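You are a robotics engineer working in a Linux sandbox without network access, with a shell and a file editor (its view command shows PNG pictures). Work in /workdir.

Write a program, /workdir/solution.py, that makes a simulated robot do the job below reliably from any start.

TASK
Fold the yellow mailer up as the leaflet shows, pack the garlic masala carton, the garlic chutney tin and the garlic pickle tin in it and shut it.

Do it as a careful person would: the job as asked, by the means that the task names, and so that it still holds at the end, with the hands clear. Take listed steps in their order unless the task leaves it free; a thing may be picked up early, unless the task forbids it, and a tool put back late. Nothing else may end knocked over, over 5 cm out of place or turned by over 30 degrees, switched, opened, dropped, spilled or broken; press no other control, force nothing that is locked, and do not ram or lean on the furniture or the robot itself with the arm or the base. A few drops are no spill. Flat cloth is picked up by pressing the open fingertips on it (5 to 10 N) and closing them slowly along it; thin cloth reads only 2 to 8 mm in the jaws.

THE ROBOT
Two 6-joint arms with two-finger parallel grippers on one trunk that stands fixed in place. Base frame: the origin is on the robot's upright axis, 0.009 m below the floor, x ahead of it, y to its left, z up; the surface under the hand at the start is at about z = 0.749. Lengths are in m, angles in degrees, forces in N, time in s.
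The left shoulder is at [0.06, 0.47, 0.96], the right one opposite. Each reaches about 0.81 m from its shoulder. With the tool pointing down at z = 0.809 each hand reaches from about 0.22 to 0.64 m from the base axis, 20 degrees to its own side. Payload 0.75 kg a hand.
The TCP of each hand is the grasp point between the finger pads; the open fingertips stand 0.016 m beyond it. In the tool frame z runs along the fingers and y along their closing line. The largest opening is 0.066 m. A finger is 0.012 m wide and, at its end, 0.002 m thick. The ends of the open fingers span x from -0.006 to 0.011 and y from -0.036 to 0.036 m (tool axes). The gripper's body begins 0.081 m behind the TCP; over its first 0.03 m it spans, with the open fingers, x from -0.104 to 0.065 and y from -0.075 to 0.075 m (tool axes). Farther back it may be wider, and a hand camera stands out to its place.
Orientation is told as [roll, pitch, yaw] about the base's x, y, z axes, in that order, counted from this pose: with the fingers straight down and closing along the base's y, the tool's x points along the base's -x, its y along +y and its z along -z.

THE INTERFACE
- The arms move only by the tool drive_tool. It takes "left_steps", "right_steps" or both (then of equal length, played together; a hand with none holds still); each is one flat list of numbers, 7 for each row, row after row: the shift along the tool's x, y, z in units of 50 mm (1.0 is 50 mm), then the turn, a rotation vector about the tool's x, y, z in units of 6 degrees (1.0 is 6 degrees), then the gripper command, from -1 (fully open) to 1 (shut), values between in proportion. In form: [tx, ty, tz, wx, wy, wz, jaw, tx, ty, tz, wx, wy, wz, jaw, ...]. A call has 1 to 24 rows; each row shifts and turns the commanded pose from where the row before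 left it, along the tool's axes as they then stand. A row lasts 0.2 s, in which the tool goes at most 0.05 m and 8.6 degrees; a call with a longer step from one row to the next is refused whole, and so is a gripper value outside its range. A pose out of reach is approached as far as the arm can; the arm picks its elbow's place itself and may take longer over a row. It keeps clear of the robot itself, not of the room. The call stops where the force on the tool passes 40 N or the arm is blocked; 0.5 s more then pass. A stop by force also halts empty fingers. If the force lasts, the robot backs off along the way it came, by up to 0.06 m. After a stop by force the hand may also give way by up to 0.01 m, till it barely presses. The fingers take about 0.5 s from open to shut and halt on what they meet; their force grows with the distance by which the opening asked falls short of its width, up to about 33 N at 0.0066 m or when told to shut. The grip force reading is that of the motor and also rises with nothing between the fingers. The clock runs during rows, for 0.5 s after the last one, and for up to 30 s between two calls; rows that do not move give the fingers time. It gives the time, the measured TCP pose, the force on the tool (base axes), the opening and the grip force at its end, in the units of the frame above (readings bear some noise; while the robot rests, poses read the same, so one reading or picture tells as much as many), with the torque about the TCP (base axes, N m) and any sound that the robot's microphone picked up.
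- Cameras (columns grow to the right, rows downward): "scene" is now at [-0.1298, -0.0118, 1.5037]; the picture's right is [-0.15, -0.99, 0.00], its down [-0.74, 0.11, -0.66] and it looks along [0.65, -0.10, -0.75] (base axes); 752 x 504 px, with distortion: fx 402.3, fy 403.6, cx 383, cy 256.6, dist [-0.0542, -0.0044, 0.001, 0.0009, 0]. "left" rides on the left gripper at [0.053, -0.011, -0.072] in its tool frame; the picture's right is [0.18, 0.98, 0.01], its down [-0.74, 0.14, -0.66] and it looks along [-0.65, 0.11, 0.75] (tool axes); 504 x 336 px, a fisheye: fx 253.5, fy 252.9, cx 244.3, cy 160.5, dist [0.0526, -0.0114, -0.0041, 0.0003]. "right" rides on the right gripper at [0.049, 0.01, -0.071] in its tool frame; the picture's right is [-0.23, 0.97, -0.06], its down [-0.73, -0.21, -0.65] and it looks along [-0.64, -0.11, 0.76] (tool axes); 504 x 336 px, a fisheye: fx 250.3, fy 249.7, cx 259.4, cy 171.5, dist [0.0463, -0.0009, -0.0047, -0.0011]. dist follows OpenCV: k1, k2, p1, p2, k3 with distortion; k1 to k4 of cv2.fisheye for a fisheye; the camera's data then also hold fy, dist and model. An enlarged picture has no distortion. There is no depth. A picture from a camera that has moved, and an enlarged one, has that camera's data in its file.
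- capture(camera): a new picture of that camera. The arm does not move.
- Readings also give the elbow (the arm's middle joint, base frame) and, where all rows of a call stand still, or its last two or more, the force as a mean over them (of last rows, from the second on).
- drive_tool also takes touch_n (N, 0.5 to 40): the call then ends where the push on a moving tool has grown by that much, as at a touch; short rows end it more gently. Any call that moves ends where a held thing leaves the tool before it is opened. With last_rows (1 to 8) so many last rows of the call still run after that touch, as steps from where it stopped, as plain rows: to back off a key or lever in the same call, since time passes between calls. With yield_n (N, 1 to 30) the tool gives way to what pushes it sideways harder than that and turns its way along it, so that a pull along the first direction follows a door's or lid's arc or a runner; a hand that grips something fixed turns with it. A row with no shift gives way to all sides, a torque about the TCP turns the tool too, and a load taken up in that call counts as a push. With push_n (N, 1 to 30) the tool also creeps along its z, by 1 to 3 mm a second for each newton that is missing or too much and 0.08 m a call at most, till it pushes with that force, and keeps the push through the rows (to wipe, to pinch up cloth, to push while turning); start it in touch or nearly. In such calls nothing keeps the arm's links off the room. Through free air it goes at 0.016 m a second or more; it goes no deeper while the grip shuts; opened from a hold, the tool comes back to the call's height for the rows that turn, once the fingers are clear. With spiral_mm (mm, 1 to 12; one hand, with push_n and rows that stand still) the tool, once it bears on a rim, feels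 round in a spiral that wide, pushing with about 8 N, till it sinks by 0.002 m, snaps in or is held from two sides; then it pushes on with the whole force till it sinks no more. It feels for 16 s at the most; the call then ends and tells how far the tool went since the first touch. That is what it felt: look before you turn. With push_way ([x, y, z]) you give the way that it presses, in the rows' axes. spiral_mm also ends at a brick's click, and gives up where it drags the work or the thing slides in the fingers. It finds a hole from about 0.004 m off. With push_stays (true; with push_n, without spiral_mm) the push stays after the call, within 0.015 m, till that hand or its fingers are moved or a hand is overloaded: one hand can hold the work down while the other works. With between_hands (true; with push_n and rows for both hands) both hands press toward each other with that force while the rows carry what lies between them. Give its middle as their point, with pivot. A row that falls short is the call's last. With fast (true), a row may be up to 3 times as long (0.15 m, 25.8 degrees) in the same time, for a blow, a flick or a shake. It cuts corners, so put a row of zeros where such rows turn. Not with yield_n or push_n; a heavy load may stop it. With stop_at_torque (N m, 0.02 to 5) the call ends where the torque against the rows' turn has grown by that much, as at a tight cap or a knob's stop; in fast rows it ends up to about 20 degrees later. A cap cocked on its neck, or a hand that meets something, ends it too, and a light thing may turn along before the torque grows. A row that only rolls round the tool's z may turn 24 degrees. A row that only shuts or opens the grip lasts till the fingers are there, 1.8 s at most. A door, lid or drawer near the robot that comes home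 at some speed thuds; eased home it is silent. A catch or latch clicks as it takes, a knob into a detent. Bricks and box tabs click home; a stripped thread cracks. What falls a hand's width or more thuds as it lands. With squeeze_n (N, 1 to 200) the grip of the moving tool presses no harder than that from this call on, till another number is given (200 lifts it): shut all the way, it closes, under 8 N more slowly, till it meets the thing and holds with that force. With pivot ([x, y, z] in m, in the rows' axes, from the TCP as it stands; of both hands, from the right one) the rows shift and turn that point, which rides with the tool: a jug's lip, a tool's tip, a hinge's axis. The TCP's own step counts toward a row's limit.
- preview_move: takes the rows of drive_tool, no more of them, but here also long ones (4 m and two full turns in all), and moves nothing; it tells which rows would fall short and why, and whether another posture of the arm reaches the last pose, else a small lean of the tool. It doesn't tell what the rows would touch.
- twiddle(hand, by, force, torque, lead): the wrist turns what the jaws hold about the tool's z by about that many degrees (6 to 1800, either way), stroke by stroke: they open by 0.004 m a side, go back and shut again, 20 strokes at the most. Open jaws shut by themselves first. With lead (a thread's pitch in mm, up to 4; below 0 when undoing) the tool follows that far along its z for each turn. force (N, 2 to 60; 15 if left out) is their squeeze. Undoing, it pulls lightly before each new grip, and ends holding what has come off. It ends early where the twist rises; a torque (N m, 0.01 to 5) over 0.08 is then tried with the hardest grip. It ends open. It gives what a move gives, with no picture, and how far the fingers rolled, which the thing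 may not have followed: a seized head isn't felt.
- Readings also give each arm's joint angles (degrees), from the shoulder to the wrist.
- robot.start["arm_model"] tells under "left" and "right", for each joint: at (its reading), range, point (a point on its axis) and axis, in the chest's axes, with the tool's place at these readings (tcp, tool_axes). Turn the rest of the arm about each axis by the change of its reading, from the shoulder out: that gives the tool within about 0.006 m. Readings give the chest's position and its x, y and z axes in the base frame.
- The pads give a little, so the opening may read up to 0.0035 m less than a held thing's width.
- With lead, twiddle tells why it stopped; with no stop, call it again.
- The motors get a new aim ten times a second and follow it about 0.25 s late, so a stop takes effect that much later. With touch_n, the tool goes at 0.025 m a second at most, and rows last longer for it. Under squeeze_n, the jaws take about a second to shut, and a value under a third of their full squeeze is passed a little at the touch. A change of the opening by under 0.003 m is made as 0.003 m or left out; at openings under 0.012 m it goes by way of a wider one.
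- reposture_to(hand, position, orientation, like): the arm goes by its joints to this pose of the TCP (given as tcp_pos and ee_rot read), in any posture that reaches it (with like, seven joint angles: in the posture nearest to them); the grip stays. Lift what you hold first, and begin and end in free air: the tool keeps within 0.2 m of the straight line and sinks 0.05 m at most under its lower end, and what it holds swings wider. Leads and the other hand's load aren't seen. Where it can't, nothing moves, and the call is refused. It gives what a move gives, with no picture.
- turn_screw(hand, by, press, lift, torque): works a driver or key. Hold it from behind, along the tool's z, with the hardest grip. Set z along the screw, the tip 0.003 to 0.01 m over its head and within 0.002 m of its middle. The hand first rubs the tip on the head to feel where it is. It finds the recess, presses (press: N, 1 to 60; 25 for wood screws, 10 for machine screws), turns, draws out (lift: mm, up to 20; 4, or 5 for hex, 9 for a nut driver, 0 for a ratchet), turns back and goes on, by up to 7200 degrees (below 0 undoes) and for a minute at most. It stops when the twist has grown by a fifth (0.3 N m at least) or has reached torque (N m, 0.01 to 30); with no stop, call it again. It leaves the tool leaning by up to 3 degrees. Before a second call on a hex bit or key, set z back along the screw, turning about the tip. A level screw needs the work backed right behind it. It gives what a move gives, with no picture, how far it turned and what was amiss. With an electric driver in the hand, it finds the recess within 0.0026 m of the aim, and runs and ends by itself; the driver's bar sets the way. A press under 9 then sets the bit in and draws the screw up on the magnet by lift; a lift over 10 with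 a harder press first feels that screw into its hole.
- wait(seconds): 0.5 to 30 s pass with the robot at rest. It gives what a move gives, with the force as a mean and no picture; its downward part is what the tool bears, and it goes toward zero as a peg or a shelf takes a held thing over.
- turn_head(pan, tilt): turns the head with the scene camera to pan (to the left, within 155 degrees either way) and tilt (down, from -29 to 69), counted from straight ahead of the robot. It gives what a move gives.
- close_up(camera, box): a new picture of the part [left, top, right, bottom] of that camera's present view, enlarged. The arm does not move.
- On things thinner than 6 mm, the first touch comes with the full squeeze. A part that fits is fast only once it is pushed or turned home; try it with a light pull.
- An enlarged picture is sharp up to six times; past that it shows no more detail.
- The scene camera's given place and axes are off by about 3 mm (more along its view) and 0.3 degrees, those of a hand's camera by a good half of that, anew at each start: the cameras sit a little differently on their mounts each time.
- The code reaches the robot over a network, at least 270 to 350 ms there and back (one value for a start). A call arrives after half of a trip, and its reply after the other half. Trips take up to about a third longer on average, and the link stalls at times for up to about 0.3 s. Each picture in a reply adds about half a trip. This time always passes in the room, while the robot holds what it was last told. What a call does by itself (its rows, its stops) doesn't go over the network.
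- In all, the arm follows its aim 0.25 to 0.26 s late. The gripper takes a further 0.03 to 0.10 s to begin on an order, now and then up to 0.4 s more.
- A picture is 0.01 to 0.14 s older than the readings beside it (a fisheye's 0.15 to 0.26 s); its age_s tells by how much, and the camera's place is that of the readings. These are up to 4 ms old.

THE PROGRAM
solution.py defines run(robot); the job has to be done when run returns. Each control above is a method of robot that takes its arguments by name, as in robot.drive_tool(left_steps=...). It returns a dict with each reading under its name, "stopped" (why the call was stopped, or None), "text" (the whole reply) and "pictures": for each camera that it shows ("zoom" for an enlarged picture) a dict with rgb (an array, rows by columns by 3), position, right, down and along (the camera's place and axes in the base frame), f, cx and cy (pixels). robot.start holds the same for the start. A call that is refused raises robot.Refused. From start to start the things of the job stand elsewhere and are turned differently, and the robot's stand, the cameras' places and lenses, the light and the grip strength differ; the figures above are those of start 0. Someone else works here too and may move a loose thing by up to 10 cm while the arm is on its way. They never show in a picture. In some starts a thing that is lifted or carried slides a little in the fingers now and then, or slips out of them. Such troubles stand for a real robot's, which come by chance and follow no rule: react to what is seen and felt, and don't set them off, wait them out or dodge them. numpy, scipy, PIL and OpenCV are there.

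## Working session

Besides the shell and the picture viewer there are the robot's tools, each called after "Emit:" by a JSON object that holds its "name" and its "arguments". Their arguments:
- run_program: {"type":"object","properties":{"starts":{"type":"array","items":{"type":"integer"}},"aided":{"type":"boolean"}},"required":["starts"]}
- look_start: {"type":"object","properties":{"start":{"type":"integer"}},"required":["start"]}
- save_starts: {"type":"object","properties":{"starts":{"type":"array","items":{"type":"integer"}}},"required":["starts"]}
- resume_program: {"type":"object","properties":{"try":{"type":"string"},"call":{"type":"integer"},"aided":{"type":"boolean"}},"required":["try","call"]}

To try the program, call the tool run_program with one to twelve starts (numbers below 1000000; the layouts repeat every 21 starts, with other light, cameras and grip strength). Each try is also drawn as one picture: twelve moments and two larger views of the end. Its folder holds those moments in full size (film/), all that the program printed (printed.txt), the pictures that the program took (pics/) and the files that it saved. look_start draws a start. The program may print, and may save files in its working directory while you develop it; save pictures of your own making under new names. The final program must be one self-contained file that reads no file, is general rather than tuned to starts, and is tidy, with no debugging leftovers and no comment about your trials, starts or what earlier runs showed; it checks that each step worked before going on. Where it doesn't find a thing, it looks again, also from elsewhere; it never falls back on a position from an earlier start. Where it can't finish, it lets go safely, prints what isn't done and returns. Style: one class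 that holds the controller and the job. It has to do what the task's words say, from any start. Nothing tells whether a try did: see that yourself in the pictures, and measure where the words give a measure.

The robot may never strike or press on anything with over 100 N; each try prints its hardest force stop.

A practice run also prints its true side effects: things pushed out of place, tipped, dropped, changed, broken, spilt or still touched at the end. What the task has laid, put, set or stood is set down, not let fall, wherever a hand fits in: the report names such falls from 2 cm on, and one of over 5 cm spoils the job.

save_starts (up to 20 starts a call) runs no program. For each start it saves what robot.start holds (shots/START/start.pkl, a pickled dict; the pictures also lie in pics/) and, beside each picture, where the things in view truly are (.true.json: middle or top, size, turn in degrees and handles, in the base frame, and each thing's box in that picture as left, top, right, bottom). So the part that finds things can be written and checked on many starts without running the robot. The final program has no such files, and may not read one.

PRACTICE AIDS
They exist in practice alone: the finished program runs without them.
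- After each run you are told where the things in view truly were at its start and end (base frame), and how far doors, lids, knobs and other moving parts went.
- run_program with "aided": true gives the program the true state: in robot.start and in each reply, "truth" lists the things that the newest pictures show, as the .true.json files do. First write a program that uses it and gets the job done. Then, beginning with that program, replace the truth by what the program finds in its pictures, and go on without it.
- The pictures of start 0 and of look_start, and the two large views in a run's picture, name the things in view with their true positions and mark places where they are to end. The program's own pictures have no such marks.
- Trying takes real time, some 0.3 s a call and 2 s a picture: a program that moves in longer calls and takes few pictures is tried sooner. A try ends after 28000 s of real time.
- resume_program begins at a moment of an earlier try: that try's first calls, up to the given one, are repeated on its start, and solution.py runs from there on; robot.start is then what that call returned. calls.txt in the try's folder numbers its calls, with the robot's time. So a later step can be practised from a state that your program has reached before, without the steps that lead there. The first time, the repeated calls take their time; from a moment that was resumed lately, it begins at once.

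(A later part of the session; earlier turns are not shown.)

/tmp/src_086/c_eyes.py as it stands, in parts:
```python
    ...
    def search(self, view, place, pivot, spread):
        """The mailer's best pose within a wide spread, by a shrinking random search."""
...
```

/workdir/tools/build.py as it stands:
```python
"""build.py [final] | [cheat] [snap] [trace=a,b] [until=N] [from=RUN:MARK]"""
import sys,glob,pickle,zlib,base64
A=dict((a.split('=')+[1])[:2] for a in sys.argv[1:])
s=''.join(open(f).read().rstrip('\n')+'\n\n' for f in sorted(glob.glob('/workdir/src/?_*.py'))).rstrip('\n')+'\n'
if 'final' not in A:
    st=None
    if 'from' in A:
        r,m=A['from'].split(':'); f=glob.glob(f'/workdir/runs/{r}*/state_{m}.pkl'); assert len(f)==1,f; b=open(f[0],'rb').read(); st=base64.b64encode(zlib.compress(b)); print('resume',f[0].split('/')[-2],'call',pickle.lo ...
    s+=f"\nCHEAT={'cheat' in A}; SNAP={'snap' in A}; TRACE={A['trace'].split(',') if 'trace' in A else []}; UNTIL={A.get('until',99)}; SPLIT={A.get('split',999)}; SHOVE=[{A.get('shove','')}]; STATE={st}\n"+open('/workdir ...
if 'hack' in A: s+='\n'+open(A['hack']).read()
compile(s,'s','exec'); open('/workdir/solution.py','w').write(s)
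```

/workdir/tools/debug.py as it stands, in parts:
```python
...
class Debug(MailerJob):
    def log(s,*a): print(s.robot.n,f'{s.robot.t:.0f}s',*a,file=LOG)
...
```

Emit:
{"name": "run_program", "arguments": {"starts": [97,1029,1048,1022,1090,1025], "aided": true}}

```text
start 97: the program ran to its end; ended at 1563 s after 632 calls; force stops 1, the hardest at 40 N; side effects: none; picture: runs/094_start97/film.png
truly, at the start (base frame, m): yellow mailer middle [0.239, 0.029, 0.738], turned -68.0 degrees; garlic masala carton middle [0.43, 0.324, 0.746], turned 62.0 degrees; yellow mailer inside top [0.243, 0.031, 0.739], turned -68.0 degrees; garlic chutney tin middle [0.678, -0.166, 0.747], turned 42.0 degrees; garlic pickle tin middle [0.586, -0.187, 0.748], turned 95.0 degrees; yellow mailer right inner wall middle [0.315, -0.155, 0.738], turned to 0.0 degrees (shut 90.0, open 0.0); yellow mailer left lid wing middle [0.369, 0.202, 0.738], turned to 0.0 degrees (shut 90.0, open 0.0); yellow mailer right wall top middle [0.302, -0.123, 0.738], turned to 0.0 degrees (shut 90.0, open 0.0); yellow mailer right back ear middle [0.371, -0.049, 0.738], turned to 0.0 degrees (shut 90.0, open 0.0); yellow mailer right outer wall middle [0.289, -0.091, 0.738], turned to 0.0 degrees (shut 90.0, open 0.0); yellow mailer left back ear middle [0.277, 0.178, 0.738], turned to 0.0 degrees (shut 90.0, open 0.0); yellow mailer lid middle [0.41, 0.1, 0.738], turned to -0.0 degrees (shut 90.0, open 0.0); yellow mailer tuck flap middle [0.491, 0.133, 0.738], turned to -0.0 degrees (shut 90.0, open 0.0); yellow mailer right lid wing middle [0.453, -0.002, 0.738], turned to 0.0 degrees (shut 90.0, open 0.0); yellow mailer back wall middle [0.325, 0.065, 0.738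], turned to -0.0 degrees (shut 90.0, open 0.0); yellow mailer right front ear middle [0.201, -0.119, 0.738], turned to -0.0 degrees (shut 90.0, open 0.0)
truly, at the end (base frame, m): yellow mailer middle [0.353, -0.003, 0.738], turned -75.0 degrees; garlic masala carton middle [0.347, 0.033, 0.749], turned 15.0 degrees; garlic chutney tin middle [0.346, -0.036, 0.75], turned 42.0 degrees; garlic pickle tin middle [0.394, -0.027, 0.751], turned 148.0 degrees; yellow mailer right wall top middle [0.378, -0.095, 0.801], turned to 90.2 degrees (shut 90.0, open 0.0); yellow mailer right front ear middle [0.344, -0.104, 0.769], turned to 89.5 degrees (shut 90.0, open 0.0); yellow mailer right outer wall middle [0.378, -0.098, 0.77], turned to 89.6 degrees (shut 90.0, open 0.0); yellow mailer right lid wing middle [0.376, -0.087, 0.775], turned to 89.6 degrees (shut 90.0, open 0.0); yellow mailer right inner wall middle [0.377, -0.091, 0.77], turned to 89.1 degrees (shut 90.0, open 0.0); yellow mailer front wall middle [0.293, -0.019, 0.769], turned to 89.2 degrees (shut 90.0, open 0.0); yellow mailer tuck flap middle [0.296, -0.018, 0.768], turned to 88.6 degrees (shut 90.0, open 0.0); yellow mailer lid middle [0.354, -0.003, 0.799], turned to 91.0 degrees (shut 90.0, open 0.0); yellow mailer back wall middle [0.412, 0.013, 0.77], turned to 91.2 degrees (shut 90.0, open 0.0)
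truly, parts that move: yellow mailer right inner wall turns from 90 (shut) to 0 (open) degrees: 0 at the start, -0.1 to 104.8 on the way, 89.1 at the end; yellow mailer left lid wing turns from 90 (shut) to 0 (open) degrees: 0 at the start, 0 to 147.5 on the way, 89.1 at the end; yellow mailer right wall top turns from 90 (shut) to 0 (open) degrees: 0 at the start, 0 to 99.4 on the way, 90.2 at the end; yellow mailer right back ear turns from 90 (shut) to 0 (open) degrees: 0 at the start, -8.1 to 134.5 on the way, 89.5 at the end; yellow mailer right outer wall turns from 90 (shut) to 0 (open) degrees: 0 at the start, -0.3 to 90.4 on the way, 89.6 at the end; yellow mailer left back ear turns from 90 (shut) to 0 (open) degrees: 0 at the start, -23.6 to 134.7 on the way, 89.5 at the end; yellow mailer lid turns from 90 (shut) to 0 (open) degrees: -0 at the start, -7.4 to 91 on the way, 91 at the end; yellow mailer tuck flap turns from 90 (shut) to 0 (open) degrees: -0 at the start, -27.3 to 131.6 on the way, 88.6 at the end

start 1029: the program ran to its end; ended at 1518 s after 612 calls; force stops 0; side effects: none; picture: runs/094_start1029/film.png
truly, at the start (base frame, m): yellow mailer middle [0.385, -0.125, 0.751], turned -104.0 degrees; garlic masala carton middle [0.431, -0.356, 0.758], turned 136.0 degrees; yellow mailer inside top [0.388, -0.126, 0.752], turned -104.0 degrees; garlic chutney tin middle [0.655, 0.153, 0.759], turned -22.0 degrees; garlic pickle tin middle [0.251, -0.498, 0.761], turned -156.0 degrees; yellow mailer left front ear middle [0.326, 0.017, 0.751], turned to -0.0 degrees (shut 90.0, open 0.0); yellow mailer left outer wall middle [0.417, 0.001, 0.751], turned to 0.0 degrees (shut 90.0, open 0.0); yellow mailer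 left wall top middle [0.425, 0.035, 0.751], turned to 0.0 degrees (shut 90.0, open 0.0); yellow mailer left inner wall middle [0.434, 0.068, 0.751], turned to 0.0 degrees (shut 90.0, open 0.0); yellow mailer front wall middle [0.295, -0.102, 0.751], turned to 0.0 degrees (shut 90.0, open 0.0); yellow mailer left back ear middle [0.504, -0.029, 0.751], turned to 0.0 degrees (shut 90.0, open 0.0); yellow mailer right inner wall middle [0.335, -0.318, 0.751], turned to 0.0 degrees (shut 90.0, open 0.0); yellow mailer right wall top middle [0.344, -0.284, 0.751], turned to 0.0 degrees (shut 90.0, open 0.0); yellow mailer back wall middle [0.475, -0.148, 0.751], turned to -0.0 degrees (shut 90.0, open 0.0); yellow mailer right outer wall middle [0.352, -0.251, 0.751], turned to 0.0 degrees (shut 90.0, open 0.0); yellow mailer right back ear middle [0.443, -0.266, 0.751], turned to 0.0 degrees (shut 90.0, open 0.0)
truly, at the end (base frame, m): yellow mailer middle [0.36, -0.004, 0.751], turned -75.0 degrees; garlic chutney tin middle [0.351, -0.04, 0.762], turned -12.0 degrees; yellow mailer right wall top middle [0.386, -0.096, 0.814], turned to 89.2 degrees (shut 90.0, open 0.0); yellow mailer right front ear middle [0.352, -0.105, 0.781], turned to 89.5 degrees (shut 90.0, open 0.0); yellow mailer right outer wall middle [0.386, -0.099, 0.782], turned to 89.6 degrees (shut 90.0, open 0.0); yellow mailer right lid wing middle [0.384, -0.089, 0.788], turned to 89.2 degrees (shut 90.0, open 0.0); yellow mailer right inner wall middle [0.384, -0.093, 0.783], turned to 90.2 degrees (shut 90.0, open 0.0); yellow mailer front wall middle [0.3, -0.021, 0.782], turned to 89.2 degrees (shut 90.0, open 0.0); yellow mailer tuck flap middle [0.303, -0.02, 0.781], turned to 88.6 degrees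 (shut 90.0, open 0.0); yellow mailer lid middle [0.36, -0.004, 0.811], turned to 91.0 degrees (shut 90.0, open 0.0)
truly, parts that move: yellow mailer left front ear turns from 90 (shut) to 0 (open) degrees: -0 at the start, -22.6 to 135.6 on the way, 89.5 at the end; yellow mailer left outer wall turns from 90 (shut) to 0 (open) degrees: 0 at the start, -0.1 to 90.4 on the way, 89.6 at the end; yellow mailer left wall top turns from 90 (shut) to 0 (open) degrees: 0 at the start, 0 to 98.2 on the way, 89.9 at the end; yellow mailer left inner wall turns from 90 (shut) to 0 (open) degrees: 0 at the start, -0.2 to 104.2 on the way, 89.4 at the end; yellow mailer front wall turns from 90 (shut) to 0 (open) degrees: 0 at the start, 0 to 143.8 on the way, 89.2 at the end; yellow mailer left back ear turns from 90 (shut) to 0 (open) degrees: 0 at the start, -2.6 to 135.6 on the way, 89.5 at the end; yellow mailer right inner wall turns from 90 (shut) to 0 (open) degrees: 0 at the start, -0.1 to 100 on the way, 90.2 at the end; yellow mailer right wall top turns from 90 (shut) to 0 (open) degrees: 0 at the start, 0 to 98.2 on the way, 89.2 at the end

start 1048: the program ran to its end; ended at 1472 s after 604 calls; force stops 0; side effects: none; picture: runs/094_start1048/film.png
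truly, at the start (base frame, m): yellow mailer middle [0.337, -0.009, 0.742], turned -94.0 degrees; garlic masala carton middle [0.586, 0.274, 0.751], turned -152.0 degrees; yellow mailer inside top [0.341, -0.009, 0.743], turned -94.0 degrees; garlic chutney tin middle [0.577, -0.268, 0.75], turned 57.0 degrees; garlic pickle tin middle [0.426, -0.25, 0.753], turned 45.0 degrees; yellow mailer right inner wall middle [0.322, -0.207, 0.742], turned to 0.0 degrees (shut 90.0, open 0.0); yellow mailer right wall top middle [0.325, -0.173, 0.742], turned to 0.0 degrees (shut 90.0, open 0.0); yellow mailer right outer wall middle [0.327, -0.138, 0.742], turned to 0.0 degrees (shut 90.0, open 0.0); yellow mailer right back ear middle [0.419, -0.138, 0.742], turned to 0.0 degrees (shut 90.0, open 0.0); yellow mailer right lid wing middle [0.514, -0.133, 0.742], turned to 0.0 degrees (shut 90.0, open 0.0); yellow mailer right front ear middle [0.237, -0.124, 0.742], turned to -0.0 degrees (shut 90.0, open 0.0); yellow mailer left front ear middle [0.255, 0.12, 0.742], turned to -0.0 degrees (shut 90.0, open 0.0); yellow mailer front wall middle [0.245, -0.002, 0.742], turned to 0.0 degrees (shut 90.0, open 0.0); yellow mailer left outer wall middle [0.347, 0.121, 0.742], turned to 0.0 degrees (shut 90.0, open 0.0); yellow mailer left wall top middle [0.35, 0.156, 0.742], turned to 0.0 degrees (shut 90.0, open 0.0); yellow mailer back wall middle [0.43, -0.016, 0.742], turned to -0.0 degrees (shut 90.0, open 0.0)
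truly, at the end (base frame, m): yellow mailer middle [0.365, 0.007, 0.742], turned -73.0 degrees; garlic masala carton middle [0.36, 0.041, 0.754], turned -164.0 degrees; yellow mailer right wall top middle [0.392, -0.084, 0.805], turned to 88.5 degrees (shut 90.0, open 0.0); yellow mailer right outer wall middle [0.393, -0.087, 0.774], turned to 89.6 degrees (shut 90.0, open 0.0); yellow mailer right lid wing middle [0.39, -0.076, 0.779], turned to 89.1 degrees (shut 90.0, open 0.0); yellow mailer right inner wall middle [0.391, -0.08, 0.774], turned to 90.8 degrees (shut 90.0, open 0.0); yellow mailer front wall middle [0.306, -0.01, 0.773], turned to 89.4 degrees (shut 90.0, open 0.0); yellow mailer tuck flap middle [0.309, -0.009, 0.772], turned to 88.4 degrees (shut 90.0, open 0.0); yellow mailer lid middle [0.366, 0.008, 0.803], turned to 91.2 degrees (shut 90.0, open 0.0)
truly, parts that move: yellow mailer right inner wall turns from 90 (shut) to 0 (open) degrees: 0 at the start, 0 to 100.5 on the way, 90.8 at the end; yellow mailer right wall top turns from 90 (shut) to 0 (open) degrees: 0 at the start, 0 to 93.8 on the way, 88.5 at the end; yellow mailer right outer wall turns from 90 (shut) to 0 (open) degrees: 0 at the start, -0.1 to 90.4 on the way, 89.6 at the end; yellow mailer right back ear turns from 90 (shut) to 0 (open) degrees: 0 at the start, -22.2 to 134.2 on the way, 89.5 at the end; yellow mailer right lid wing turns from 90 (shut) to 0 (open) degrees: 0 at the start, 0 to 149 on the way, 89.1 at the end; yellow mailer right front ear turns from 90 (shut) to 0 (open) degrees: -0 at the start, -14.9 to 135.9 on the way, 89.5 at the end; yellow mailer left front ear turns from 90 (shut) to 0 (open) degrees: -0 at the start, -21.2 to 135 on the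 way, 89.5 at the end; yellow mailer front wall turns from 90 (shut) to 0 (open) degrees: 0 at the start, 0 to 143.4 on the way, 89.4 at the end

start 1022: the program ran to its end; ended at 1541 s after 627 calls; force stops 1, the hardest at 40 N; side effects: none; picture: runs/094_start1022/film.png
truly, at the start (base frame, m): yellow mailer middle [0.278, 0.023, 0.732], turned -59.0 degrees; garlic masala carton middle [0.43, 0.392, 0.741], turned 89.0 degrees; yellow mailer inside top [0.281, 0.025, 0.733], turned -59.0 degrees; garlic chutney tin middle [0.212, -0.271, 0.74], turned 117.0 degrees; garlic pickle tin middle [0.38, -0.308, 0.743], turned -135.0 degrees; yellow mailer right inner wall middle [0.379, -0.148, 0.732], turned to 0.0 degrees (shut 90.0, open 0.0); yellow mailer right wall top middle [0.361, -0.119, 0.732], turned to 0.0 degrees (shut 90.0, open 0.0); yellow mailer right outer wall middle [0.344, -0.089, 0.732], turned to 0.0 degrees (shut 90.0, open 0.0); yellow mailer right front ear middle [0.261, -0.129, 0.732], turned to -0.0 degrees (shut 90.0, open 0.0); yellow mailer left outer wall middle [0.211, 0.135, 0.732], turned to 0.0 degrees (shut 90.0, open 0.0); yellow mailer back wall middle [0.358, 0.071, 0.732], turned to -0.0 degrees (shut 90.0, open 0.0); yellow mailer left back ear middle [0.294, 0.175, 0.732], turned to 0.0 degrees (shut 90.0, open 0.0); yellow mailer left wall top middle [0.194, 0.165, 0.732], turned to 0.0 degrees (shut 90.0, open 0.0); yellow mailer front wall middle [0.198, -0.024, 0.732], turned to 0.0 degrees (shut 90.0, open 0.0); yellow mailer left front ear middle [0.136, 0.082, 0.732], turned to -0.0 degrees (shut 90.0, open 0.0); yellow mailer right back ear middle [0.419, -0.036, 0.732],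 turned to 0.0 degrees (shut 90.0, open 0.0)
truly, at the end (base frame, m): yellow mailer middle [0.355, -0.001, 0.732], turned -75.0 degrees; garlic masala carton middle [0.347, 0.034, 0.744], turned 15.0 degrees; garlic pickle tin middle [0.397, -0.026, 0.746], turned -67.0 degrees; yellow mailer right wall top middle [0.379, -0.094, 0.795], turned to 91.5 degrees (shut 90.0, open 0.0); yellow mailer right front ear middle [0.346, -0.102, 0.763], turned to 89.5 degrees (shut 90.0, open 0.0); yellow mailer right outer wall middle [0.38, -0.097, 0.764], turned to 89.6 degrees (shut 90.0, open 0.0); yellow mailer right lid wing middle [0.378, -0.086, 0.769], turned to 89.3 degrees (shut 90.0, open 0.0); yellow mailer right inner wall middle [0.378, -0.09, 0.764], turned to 87.9 degrees (shut 90.0, open 0.0); yellow mailer right back ear middle [0.412, -0.085, 0.762], turned to 89.6 degrees (shut 90.0, open 0.0); yellow mailer front wall middle [0.296, -0.017, 0.763], turned to 89.4 degrees (shut 90.0, open 0.0); yellow mailer lid middle [0.356, -0.001, 0.793], turned to 91.2 degrees (shut 90.0, open 0.0); yellow mailer tuck flap middle [0.298, -0.016, 0.762], turned to 88.4 degrees (shut 90.0, open 0.0)
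truly, parts that move: yellow mailer right inner wall turns from 90 (shut) to 0 (open) degrees: 0 at the start, -0.1 to 104.5 on the way, 87.9 at the end; yellow mailer right wall top turns from 90 (shut) to 0 (open) degrees: 0 at the start, 0 to 98.9 on the way, 91.5 at the end; yellow mailer right outer wall turns from 90 (shut) to 0 (open) degrees: 0 at the start, -0.4 to 90.4 on the way, 89.6 at the end; yellow mailer right front ear turns from 90 (shut) to 0 (open) degrees: -0 at the start, -21.8 to 135.3 on the way, 89.5 at the end; yellow mailer left outer wall turns from 90 (shut) to 0 (open) degrees: 0 at the start, -0.9 to 90.4 on the way, 89.6 at the end; yellow mailer back wall turns from 90 (shut) to 0 (open) degrees: -0 at the start, -0 to 144.4 on the way, 91 at the end; yellow mailer left back ear turns from 90 (shut) to 0 (open) degrees: 0 at the start, -23.1 to 134.4 on the way, 89.5 at the end; yellow mailer left wall top turns from 90 (shut) to 0 (open) degrees: 0 at the start, 0 to 98.5 on the way, 90.7 at the end

start 1090: the program ran to its end; ended at 1504 s after 635 calls; force stops 0; side effects: none; picture: runs/094_start1090/film.png
truly, at the start (base frame, m): yellow mailer middle [0.337, -0.009, 0.742], turned -94.0 degrees; garlic masala carton middle [0.586, 0.274, 0.751], turned -152.0 degrees; yellow mailer inside top [0.341, -0.009, 0.743], turned -94.0 degrees; garlic chutney tin middle [0.577, -0.268, 0.75], turned 57.0 degrees; garlic pickle tin middle [0.426, -0.25, 0.753], turned 45.0 degrees; yellow mailer right inner wall middle [0.322, -0.207, 0.742], turned to 0.0 degrees (shut 90.0, open 0.0); yellow mailer right wall top middle [0.325, -0.173, 0.742], turned to 0.0 degrees (shut 90.0, open 0.0); yellow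 mailer right back ear middle [0.419, -0.138, 0.742], turned to 0.0 degrees (shut 90.0, open 0.0); yellow mailer left outer wall middle [0.347, 0.121, 0.742], turned to 0.0 degrees (shut 90.0, open 0.0); yellow mailer left wall top middle [0.35, 0.156, 0.742], turned to 0.0 degrees (shut 90.0, open 0.0); yellow mailer right outer wall middle [0.327, -0.138, 0.742], turned to 0.0 degrees (shut 90.0, open 0.0); yellow mailer left front ear middle [0.255, 0.12, 0.742], turned to -0.0 degrees (shut 90.0, open 0.0); yellow mailer left inner wall middle [0.353, 0.19, 0.742], turned to 0.0 degrees (shut 90.0, open 0.0); yellow mailer right lid wing middle [0.514, -0.133, 0.742], turned to 0.0 degrees (shut 90.0, open 0.0); yellow mailer left back ear middle [0.438, 0.106, 0.742], turned to 0.0 degrees (shut 90.0, open 0.0); yellow mailer front wall middle [0.245, -0.002, 0.742], turned to 0.0 degrees (shut 90.0, open 0.0)
truly, at the end (base frame, m): yellow mailer middle [0.358, -0.005, 0.742], turned -76.0 degrees; garlic masala carton middle [0.354, 0.031, 0.754], turned -166.0 degrees; yellow mailer right wall top middle [0.381, -0.098, 0.805], turned to 88.8 degrees (shut 90.0, open 0.0); yellow mailer right front ear middle [0.348, -0.106, 0.772], turned to 89.5 degrees (shut 90.0, open 0.0); yellow mailer right outer wall middle [0.382, -0.101, 0.774], turned to 89.6 degrees (shut 90.0, open 0.0); yellow mailer right lid wing middle [0.38, -0.09, 0.779], turned to 90.0 degrees (shut 90.0, open 0.0); yellow mailer right inner wall middle [0.38, -0.094, 0.774], turned to 90.6 degrees (shut 90.0, open 0.0); yellow mailer front wall middle [0.298, -0.02, 0.773], turned to 89.2 degrees (shut 90.0, open 0.0); yellow mailer tuck flap middle [0.301, -0.019, 0.772], turned to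 88.6 degrees (shut 90.0, open 0.0); yellow mailer lid middle [0.359, -0.005, 0.803], turned to 91.0 degrees (shut 90.0, open 0.0); yellow mailer back wall middle [0.417, 0.01, 0.774], turned to 91.2 degrees (shut 90.0, open 0.0)
truly, parts that move: yellow mailer right inner wall turns from 90 (shut) to 0 (open) degrees: 0 at the start, -0.1 to 100.3 on the way, 90.6 at the end; yellow mailer right wall top turns from 90 (shut) to 0 (open) degrees: 0 at the start, 0 to 98.5 on the way, 88.8 at the end; yellow mailer right back ear turns from 90 (shut) to 0 (open) degrees: 0 at the start, -23.1 to 135.5 on the way, 89.5 at the end; yellow mailer left outer wall turns from 90 (shut) to 0 (open) degrees: 0 at the start, -0.9 to 90.4 on the way, 89.6 at the end; yellow mailer left wall top turns from 90 (shut) to 0 (open) degrees: 0 at the start, 0 to 97.8 on the way, 89.8 at the end; yellow mailer right outer wall turns from 90 (shut) to 0 (open) degrees: 0 at the start, -2.8 to 90.4 on the way, 89.6 at the end; yellow mailer left front ear turns from 90 (shut) to 0 (open) degrees: -0 at the start, -22.4 to 136.2 on the way, 89.5 at the end; yellow mailer left inner wall turns from 90 (shut) to 0 (open) degrees: 0 at the start, -0.1 to 103.7 on the way, 89.6 at the end

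start 1025: the program ran to its end; ended at 1548 s after 630 calls; force stops 0; side effects: none; picture: runs/094_start1025/film.png
truly, at the start (base frame, m): yellow mailer middle [0.25, -0.004, 0.732], turned -72.0 degrees; garlic masala carton middle [0.499, 0.284, 0.741], turned 53.0 degrees; yellow mailer inside top [0.254, -0.003, 0.733], turned -72.0 degrees; garlic chutney tin middle [0.539, -0.244, 0.741], turned 1.0 degrees; garlic pickle tin middle [0.416, -0.357, 0.742], turned -157.0 degrees; yellow mailer back wall middle [0.339, 0.024, 0.732], turned to -0.0 degrees (shut 90.0, open 0.0); yellow mailer left back ear middle [0.301, 0.14, 0.732], turned to 0.0 degrees (shut 90.0, open 0.0); yellow mailer left lid wing middle [0.394, 0.157, 0.732], turned to 0.0 degrees (shut 90.0, open 0.0); yellow mailer lid middle [0.426, 0.052, 0.732], turned to -0.0 degrees (shut 90.0, open 0.0); yellow mailer left outer wall middle [0.211, 0.12, 0.732], turned to 0.0 degrees (shut 90.0, open 0.0); yellow mailer right inner wall middle [0.311, -0.194, 0.732], turned to 0.0 degrees (shut 90.0, open 0.0); yellow mailer left wall top middle [0.201, 0.153, 0.732], turned to 0.0 degrees (shut 90.0, open 0.0); yellow mailer right wall top middle [0.3, -0.161, 0.732], turned to 0.0 degrees (shut 90.0, open 0.0); yellow mailer tuck flap middle [0.51, 0.078, 0.732], turned to -0.0 degrees (shut 90.0, open 0.0); yellow mailer left inner wall middle [0.19, 0.186, 0.732], turned to 0.0 degrees (shut 90.0, open 0.0); yellow mailer right back ear middle [0.375, -0.093, 0.732], turned to 0.0 degrees (shut 90.0, open 0.0)
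truly, at the end (base frame, m): yellow mailer middle [0.352, -0.007, 0.732], turned -75.0 degrees; garlic masala carton middle [0.346, 0.032, 0.744], turned 15.0 degrees; garlic chutney tin middle [0.344, -0.044, 0.744], turned 97.0 degrees; yellow mailer right wall top middle [0.376, -0.099, 0.795], turned to 89.1 degrees (shut 90.0, open 0.0); yellow mailer right front ear middle [0.343, -0.107, 0.762], turned to 89.5 degrees (shut 90.0, open 0.0); yellow mailer right outer wall middle [0.377, -0.102, 0.764], turned to 89.6 degrees (shut 90.0, open 0.0); yellow mailer right lid wing middle [0.375, -0.091, 0.769], turned to 89.1 degrees (shut 90.0, open 0.0); yellow mailer right inner wall middle [0.375, -0.095, 0.764], turned to 90.3 degrees (shut 90.0, open 0.0); yellow mailer lid middle [0.352, -0.006, 0.793], turned to 91.2 degrees (shut 90.0, open 0.0); yellow mailer front wall middle [0.292, -0.022, 0.763], turned to 89.4 degrees (shut 90.0, open 0.0); yellow mailer tuck flap middle [0.295, -0.022, 0.762], turned to 88.4 degrees (shut 90.0, open 0.0)
truly, parts that move: yellow mailer back wall turns from 90 (shut) to 0 (open) degrees: -0 at the start, -0 to 143.6 on the way, 91 at the end; yellow mailer left back ear turns from 90 (shut) to 0 (open) degrees: 0 at the start, -22 to 134.8 on the way, 89.5 at the end; yellow mailer left lid wing turns from 90 (shut) to 0 (open) degrees: 0 at the start, 0 to 148.1 on the way, 89.1 at the end; yellow mailer lid turns from 90 (shut) to 0 (open) degrees: -0 at the start, -10.1 to 91.5 on the way, 91.2 at the end; yellow mailer left outer wall turns from 90 (shut) to 0 (open) degrees: 0 at the start, -0.8 to 90.4 on the way, 89.6 at the end; yellow mailer right inner wall turns from 90 (shut) to 0 (open) degrees: 0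 at the start, -0.5 to 100.5 on the way, 90.3 at the end; yellow mailer left wall top turns from 90 (shut) to 0 (open) degrees: 0 at the start, 0 to 98.7 on the way, 88.7 at the end; yellow mailer right wall top turns from 90 (shut) to 0 (open) degrees: 0 at the start, 0 to 99.5 on the way, 89.1 at the end
```

```bash
cd /workdir; for s in 97 1022; do grep -B3 -A2 -i "stop" runs/094_start$s/log.txt | cut -c1-200; echo; done; for k in raise_wall crease_side; do echo $k; grep -h "> $k:[0-9]*.pinch:18" runs/094_*/log.txt | sed 's/.*pinch:18//' | tr -s ' ' | tr '\n' '|'; echo; done; grep -c "pinch .* False" runs/094_*/log.txt
```

```text
106 182s look raise_wall:9.hold:15 True met0.99 M[240.2  30.2 741.3  22.4] err[1.2 1.2 3.3 0.4] 
110 189s look raise_wall:9.hold:19 True met0.98 M[240.   30.4 741.3  22.5] err[ 1.   0.4  3.3 -0.5] 
120 214s look raise_wall:12.lift_edge:35 True met1.00 M[239.9  30.5 741.3  22.6] err[ 0.9  0.5  3.3 -0.4] 
125   !! raise_wall:12.lift_edge:27.stroke:1 stopped in row 4 (left hand): the force on the tool passed its limit at 40 N (the readings are from after the stop); the commanded pose is now the measured
129 233s look raise_wall:12.lift_edge:35 True met0.99 M[238.2  28.  741.3  23.1] err[0.2 1.  3.3 0.1] 
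139 252s look raise_wall:12.lift_edge:35 True met1.00 M[239.5  20.9 741.3  23.7] err[ 0.5  0.9  3.3 -0.3] Lbe10
--
592 1430s look fold_flap:7 True met0.69 M[360.    1.2 741.3  15.3] err[1.  1.2 3.3 0.3] b93(90) f89 k53 Lw88 Rw90 Lbe98 Rbe88 Lfe87(90) Rfe85(90) Lo90 Ro88 Lt81(88!!) Rt101 Li90(92) Ri93
592 1430s MARK 15
592 1430s STEP shutting the lid
603   !! shut_lid:6.tuck_flap:25.cup:1 stopped in row 3 (right hand): the held thing left the tool; the commanded pose is now the measured one None
616 1526s look shut_lid:15.lid_is_shut:2 True met0.56 M[354.6  -2.7 741.3  14.7] err[ 1.6  0.3  3.3 -0.3] b93 f89 l49(91!!) k100 Lw84(89) Rw88(90) Lbe100 Rbe88 Lfe97(90!!) Rfe85(90) Lo89 Ro90 Lt81(88!
621 1542s MARK 16

102 174s look raise_wall:9.hold:19 True met1.00 M[274.3  20.4 732.5  30.6] err[-2.7 -2.6  0.5 -0.4] 
112 200s look raise_wall:12.lift_edge:35 True met1.00 M[272.4  22.8 732.5  30.6] err[-3.6 -3.2  0.5  0.6] 
121 218s look raise_wall:12.lift_edge:35 True met1.00 M[270.   24.9 732.5  30.7] err[-3.  -3.1  0.5 -0.3] 
126   !! raise_wall:12.lift_edge:27.stroke:1 stopped in row 4 (left hand): the force on the tool passed its limit at 40 N (the readings are from after the stop); the commanded pose is now the measured
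130 236s look raise_wall:12.lift_edge:35 True met1.00 M[267.9  18.6 732.5  30.9] err[-3.1 -2.4  0.5 -0.1] Lbe24
132 241s    > raise_wall:16.pinch:14.go:6 l w39.9 off[-1.1  1.5 -2.3] F5 
--
182 368s    > raise_wall:16.pinch:14.go:11 r w39.9 off[ 1.2 -0.5 -0.2] F5 
183 369s    > raise_wall:16.pinch:15 r w39.9 off[-0.9 -1.  -0.8] F9 
184 371s    > raise_wall:16.pinch:16 r w39.9 off[-1.1 -0.5 -1.3] F8 
185   !! raise_wall:16.pinch:17 stopped in row 3 (right hand): the held thing left the tool; the commanded pose is now the measured one None
186 375s    > raise_wall:16.pinch:17 r w6.5 off[ 1.2 -1.6  0.9] F12 
187 377s    > raise_wall:16.pinch:18 r w1.9 off[1.6 0.8 1.9] F9 
--
591 1414s look fold_flap:7 True met0.69 M[357.9   1.8 732.5  15.7] err[-3.1 -2.2  0.5 -0.3] b93(89) f89 k53 Lw92(88) Rw90 Lbe90 Rbe95 Lfe86(90) Rfe91 Lo91(90) Ro89 Lt88(92) Rt97 Li98(89!!) Ri95
591 1414s MARK 15
591 1414s STEP shutting the lid
600   !! shut_lid:6.tuck_flap:25.cup:1 stopped in row 24 (right hand): the held thing left the tool; the commanded pose is now the measured one None
601   !! shut_lid:6.tuck_flap:25.cup:1 stopped in row 4 (right hand): the held thing left the tool; the commanded pose is now the measured one None
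602   !! shut_lid:6.tuck_flap:25.cup:1 stopped in row 13 (right hand): the held thing left the tool; the commanded pose is now the measured one None
611 1510s look shut_lid:15.lid_is_shut:2 True met0.60 M[352.5  -3.8 732.5  14.7] err[-2.5 -2.8  0.5 -0.3] b90 f89 l93 k93 Lw92(89) Rw90 Lbe90 Rbe98(90!!) Lfe87(90) Rfe96(90!!) Lo89 Ro89 Lt88(91) Rt98(
616 1521s MARK 16

raise_wall
 l w1.9 off[ 1. -0.7 0.5] F9 | r w1.9 off[1.6 0.8 1.9] F9 | l w1.9 off[-0.3 -1.6 -0.7] F8 | r w2.4 off[ 4. -5.1 4.9] F5 | r w1.8 off[4.7 1. 0.4] F10 | l w2.3 off[-0.3 -1.3 -0.2] F6 | r w1.8 off[ 1.8 -0.2 0.8] F8 | l w2.2 off[3.2 2. 2.6] F4 | r w1.8 off[ 2.3 -0.7 0.9] F6 | l w1.9 off[6.4 5.3 5.5] F5 | l w1.8 off[ 1. -1. -0.2] F9 | r w2.0 off[ 6. -5.2 5.8] F10 |
crease_side
 l w1.9 off[ 0.7 0.2 -1.8] F3 | r w1.9 off[ 1.7 0.1 -1.1] F11 | l w1.9 off[ 2.1 -0.4 -0.5] F10 | r w1.9 off[1.8 0.7 1.3] F11 | r w1.8 off[ 0.8 0.3 -0.7] F10 | l w1.8 off[ 2.6 -0.4 -0. ] F8 | r w1.8 off[ 1.8 -2.1 0.1] F9 | l w1.8 off[-1.9 0.1 -1.3] F8 | r w1.8 off[ 0. -0.7 -1.9] F8 | l w1.8 off[-2. -0.3 -1.9] F9 | l w1.8 off[ 0.4 0.2 -1.5] F10 | r w1.8 off[-0. 0.4 -0.4] F10 |
runs/094_start1022/log.txt:0
runs/094_start1025/log.txt:0
runs/094_start1029/log.txt:0
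runs/094_start1048/log.txt:0
runs/094_start1090/log.txt:0
runs/094_start97/log.txt:0
```

```bash
cd /workdir && python - <<'E'
import glob,re,collections,os
H=collections.defaultdict(list)
for d in sorted(glob.glob('runs/06[0189]_*')+glob.glob('runs/075_*')+glob.glob('runs/08[35]_*')+glob.glob('runs/09[34]_*')):
    step=None;n=0;first=None
    for l in list(open(d+'/log.txt'))+['x STEP end']:
        if ' STEP ' in l:
            if n: H[re.sub('left |right ','',step)].append((n,d.split('start')[1],first))
            step=l.split('STEP ')[1].strip(); n=0
        elif ' look ' in l and 'lift_edge' in l:
            if not n: first=re.search(r'M\[(.*?)\]',l)[1].split()
            n+=1
for k,v in H.items():
    print(k,collections.Counter(x[0] for x in v)); print('   ',[f'{s}:{n}@{float(m[0]):.0f},{float(m[1]):.0f},{float(m[3]):.0f}' for n,s,m in v if n>1])
E
grep -h '!!.*pinch' runs/094_*/log.txt | cut -c1-110; grep -h '!!.*pinch' runs/08[35]_*/log.txt | wc -l;  grep -h '!!.*force' runs/0[6-9]*/log.txt | cut -c1-120
```

```text
raising the back wall Counter({1: 58, 2: 5, 3: 2, 6: 1, 4: 1})
    ['30:2@348,127,21', '35:6@283,18,29', '38:2@247,-10,17', '72:2@343,137,21', '77:3@275,28,31', '80:2@246,-4,17', '98:2@279,25,30', '1022:3@272,23,31', '97:4@240,30,23']
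raising the front wall Counter({1: 35, 2: 23, 3: 7, 5: 1, 4: 1})
    ['21:2@388,70,-20', '22:5@403,72,-25', '28:2@395,-72,21', '29:2@390,-71,20', '34:2@401,-72,24', '35:2@392,-73,21', '36:2@393,73,-21', '44:2@399,-72,24', '37:3@390,-70,20', '39:2@391,-71,19', '40:2@396,74,-22', '42:2@394,71,-22', '46:3@400,-74,23', '47:2@406,75,-24', '49:3@406,-74,25', '51:2@399,-71,24', '52:3@400,-72,24', '67:2@404,-73,26', '69:2@400,-72,22', '70:2@394,-72,22', '72:2@400,-72,23', '73:2@394,-72,21', '75:2@390,71,-20', '77:3@402,-73,25', '79:3@398,-70,23', '81:2@408,-70,26', '89:4@412,75,-26', '90:3@403,-70,24', '1022:2@395,-69,23', '1025:2@403,-72,26', '1029:2@388,68,-17', '1090:2@395,69,-22']
raising the outer wall Counter({1: 124, 2: 4, 4: 1, 3: 1})
    ['29:4@330,3,5', '31:3@332,-5,-3', '33:2@326,-13,1', '45:2@332,-4,0', '48:2@341,-1,-0', '82:2@340,-2,0']
185   !! raise_wall:16.pinch:17 stopped in row 3 (right hand): the held thing left the tool; the commanded pos
158   !! raise_wall:16.pinch:17 stopped in row 3 (left hand): the held thing left the tool; the commanded pose
163   !! raise_wall:16.pinch:17 stopped in row 3 (left hand): the held thing left the tool; the commanded pose
4
402   !! roll_side:26.hold:14 stopped in row 9 (right hand): the force on the tool passed its limit at 40 N (the reading
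427   !! roll_side:32 stopped in row 9 (left hand): the force on the tool passed its limit at 45 N (the readings are fro
428   !! roll_side:19.close_wall:10 stopped in row 3 (left hand): the force on the tool passed its limit at 70 N (the re
429   !! roll_side:19.close_wall:12.rock:1 stopped in row 19 (left hand): the force on the tool passed its limit at 44 N
430   !! roll_side:19.close_wall:18.rock:1 stopped in row 17 (left hand): the force on the tool passed its limit at 47 N
431   !! roll_side:19.close_wall:19.rock:1 stopped in row 18 (left hand): the force on the tool passed its limit at 45 N
432   !! roll_side:19.close_wall:20.rock:1 stopped in row 23 (left hand): the force on the tool passed its limit at 40 N
433   !! roll_side:19.close_wall:18.rock:1 stopped in row 20 (left hand): the force on the tool passed its limit at 46 N
434   !! roll_side:19.close_wall:19.rock:1 stopped in row 20 (left hand): the force on the tool passed its limit at 46 N
436   !! roll_side:19.close_wall:20.rock:1 stopped in row 3 (left hand): the force on the tool passed its limit at 40 N 
437   !! roll_side:19.close_wall:18.rock:1 stopped in row 22 (left hand): the force on the tool passed its limit at 46 N
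438   !! roll_side:19.close_wall:19.rock:1 stopped in row 23 (left hand): the force on the tool passed its limit at 46 N
440   !! roll_side:19.close_wall:20.rock:1 stopped in row 5 (left hand): the force on the tool passed its limit at 40 N 
441   !! roll_side:19.close_wall:18.rock:1 stopped in row 23 (left hand): the force on the tool passed its limit at 45 N
442   !! roll_side:19.close_wall:19.rock:1 stopped in row 24 (left hand): the force on the tool passed its limit at 43 N
444   !! roll_side:19.close_wall:20.rock:1 stopped in row 7 (left hand): the force on the tool passed its limit at 40 N 
445   !! roll_side:19.close_wall:18.rock:1 stopped in row 24 (left hand): the force on the tool passed its limit at 46 N
446   !! roll_side:19.close_wall:19.rock:1 stopped in row 24 (left hand): the force on the tool passed its limit at 42 N
448   !! roll_side:19.close_wall:20.rock:1 stopped in row 6 (left hand): the force on the tool passed its limit at 40 N 
449   !! roll_side:19.close_wall:21.rock:1 stopped in row 24 (left hand): the force on the tool passed its limit at 41 N
450   !! roll_side:22 stopped in row 5 (left hand): the force on the tool passed its limit at 40 N (the readings are fro
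458   !! roll_side:32 stopped in row 10 (left hand): the force on the tool passed its limit at 42 N (the readings are fr
459   !! roll_side:19.close_wall:10 stopped in row 3 (left hand): the force on the tool passed its limit at 72 N (the re
574   !! pack:2.relocate:7.grab_wall:14 stopped in row 2 (right hand): the force on the tool passed its limit at 40 N (t
576   !! pack:2.relocate:7.grab_wall:18 stopped in row 4 (right hand): the force on the tool passed its limit at 48 N (t
110   !! raise_wall:13.lift_edge:24.stroke:1 stopped in row 4 (left hand): the force on the tool passed its limit at 40 
456   !! roll_side:15 stopped in row 10 (left hand): the force on the tool passed its limit at 43 N (the readings are fr
458   !! roll_side:19.close_wall:10 stopped in row 5 (left hand): the force on the tool passed its limit at 41 N (the re
460   !! roll_side:19.close_wall:12.rock:1 stopped in row 17 (left hand): the force on the tool passed its limit at 40 N
462   !! roll_side:19.close_wall:18.rock:1 stopped in row 17 (left hand): the force on the tool passed its limit at 42 N
464   !! roll_side:19.close_wall:19.rock:1 stopped in row 20 (left hand): the force on the tool passed its limit at 40 N
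466   !! roll_side:19.close_wall:20.rock:1 stopped in row 20 (left hand): the force on the tool passed its limit at 40 N
468   !! roll_side:19.close_wall:18.rock:1 stopped in row 17 (left hand): the force on the tool passed its limit at 46 N
470   !! roll_side:19.close_wall:19.rock:1 stopped in row 17 (left hand): the force on the tool passed its limit at 49 N
472   !! roll_side:19.close_wall:20.rock:1 stopped in row 22 (left hand): the force on the tool passed its limit at 40 N
474   !! roll_side:19.close_wall:18.rock:1 stopped in row 18 (left hand): the force on the tool passed its limit at 46 N
476   !! roll_side:19.close_wall:19.rock:1 stopped in row 18 (left hand): the force on the tool passed its limit at 47 N
478   !! roll_side:19.close_wall:20.rock:1 stopped in row 22 (left hand): the force on the tool passed its limit at 40 N
480   !! roll_side:19.close_wall:18.rock:1 stopped in row 19 (left hand): the force on the tool passed its limit at 47 N
482   !! roll_side:19.close_wall:19.rock:1 stopped in row 19 (left hand): the force on the tool passed its limit at 49 N
484   !! roll_side:19.close_wall:20.rock:1 stopped in row 22 (left hand): the force on the tool passed its limit at 40 N
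486   !! roll_side:19.close_wall:18.rock:1 stopped in row 19 (left hand): the force on the tool passed its limit at 47 N
678   !! fold_flap:6.release:2 stopped in row 5 (right hand): the force on the tool passed its limit at 40 N (the readin
162   !! raise_wall:16.pinch:12 stopped in row 4 (left hand): the force on the tool passed its limit at 49 N (the readin
126   !! raise_wall:12.lift_edge:27.stroke:1 stopped in row 4 (left hand): the force on the tool passed its limit at 40 
125   !! raise_wall:12.lift_edge:27.stroke:1 stopped in row 4 (left hand): the force on the tool passed its limit at 40 
```

```bash
cd /workdir && cp -r src /tmp/src_094; python tools/build.py trace=lift_edge until=2
```

```text
(no output)
```

```bash
cd /workdir && ls runs | tail -4 && diff -rq src /tmp/src_094; head -c 300 solution.py; grep -n "trace\|until" solution.py | head -5 | cut -c1-200
```

```text
094_start1029
094_start1048
094_start1090
094_start97
"""Fold a roll-end mailer from its flat blank, pack three goods in it and shut it.

Lengths are in mm, angles in degrees and forces in N. The mailer's frame has its origin in the
middle of the base panel, x toward the lid and z up. Moves on the mailer are written for the left
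hand and mirrored for t1202:        """Count the attempts at a fold, until it is seen to stay bent by the least angle."""
1562:import pickle, time, traceback, sys, zlib, base64
1659:    except Exception: traceback.print_exc(file=LOG); print(traceback.format_exc()[-500:])
```

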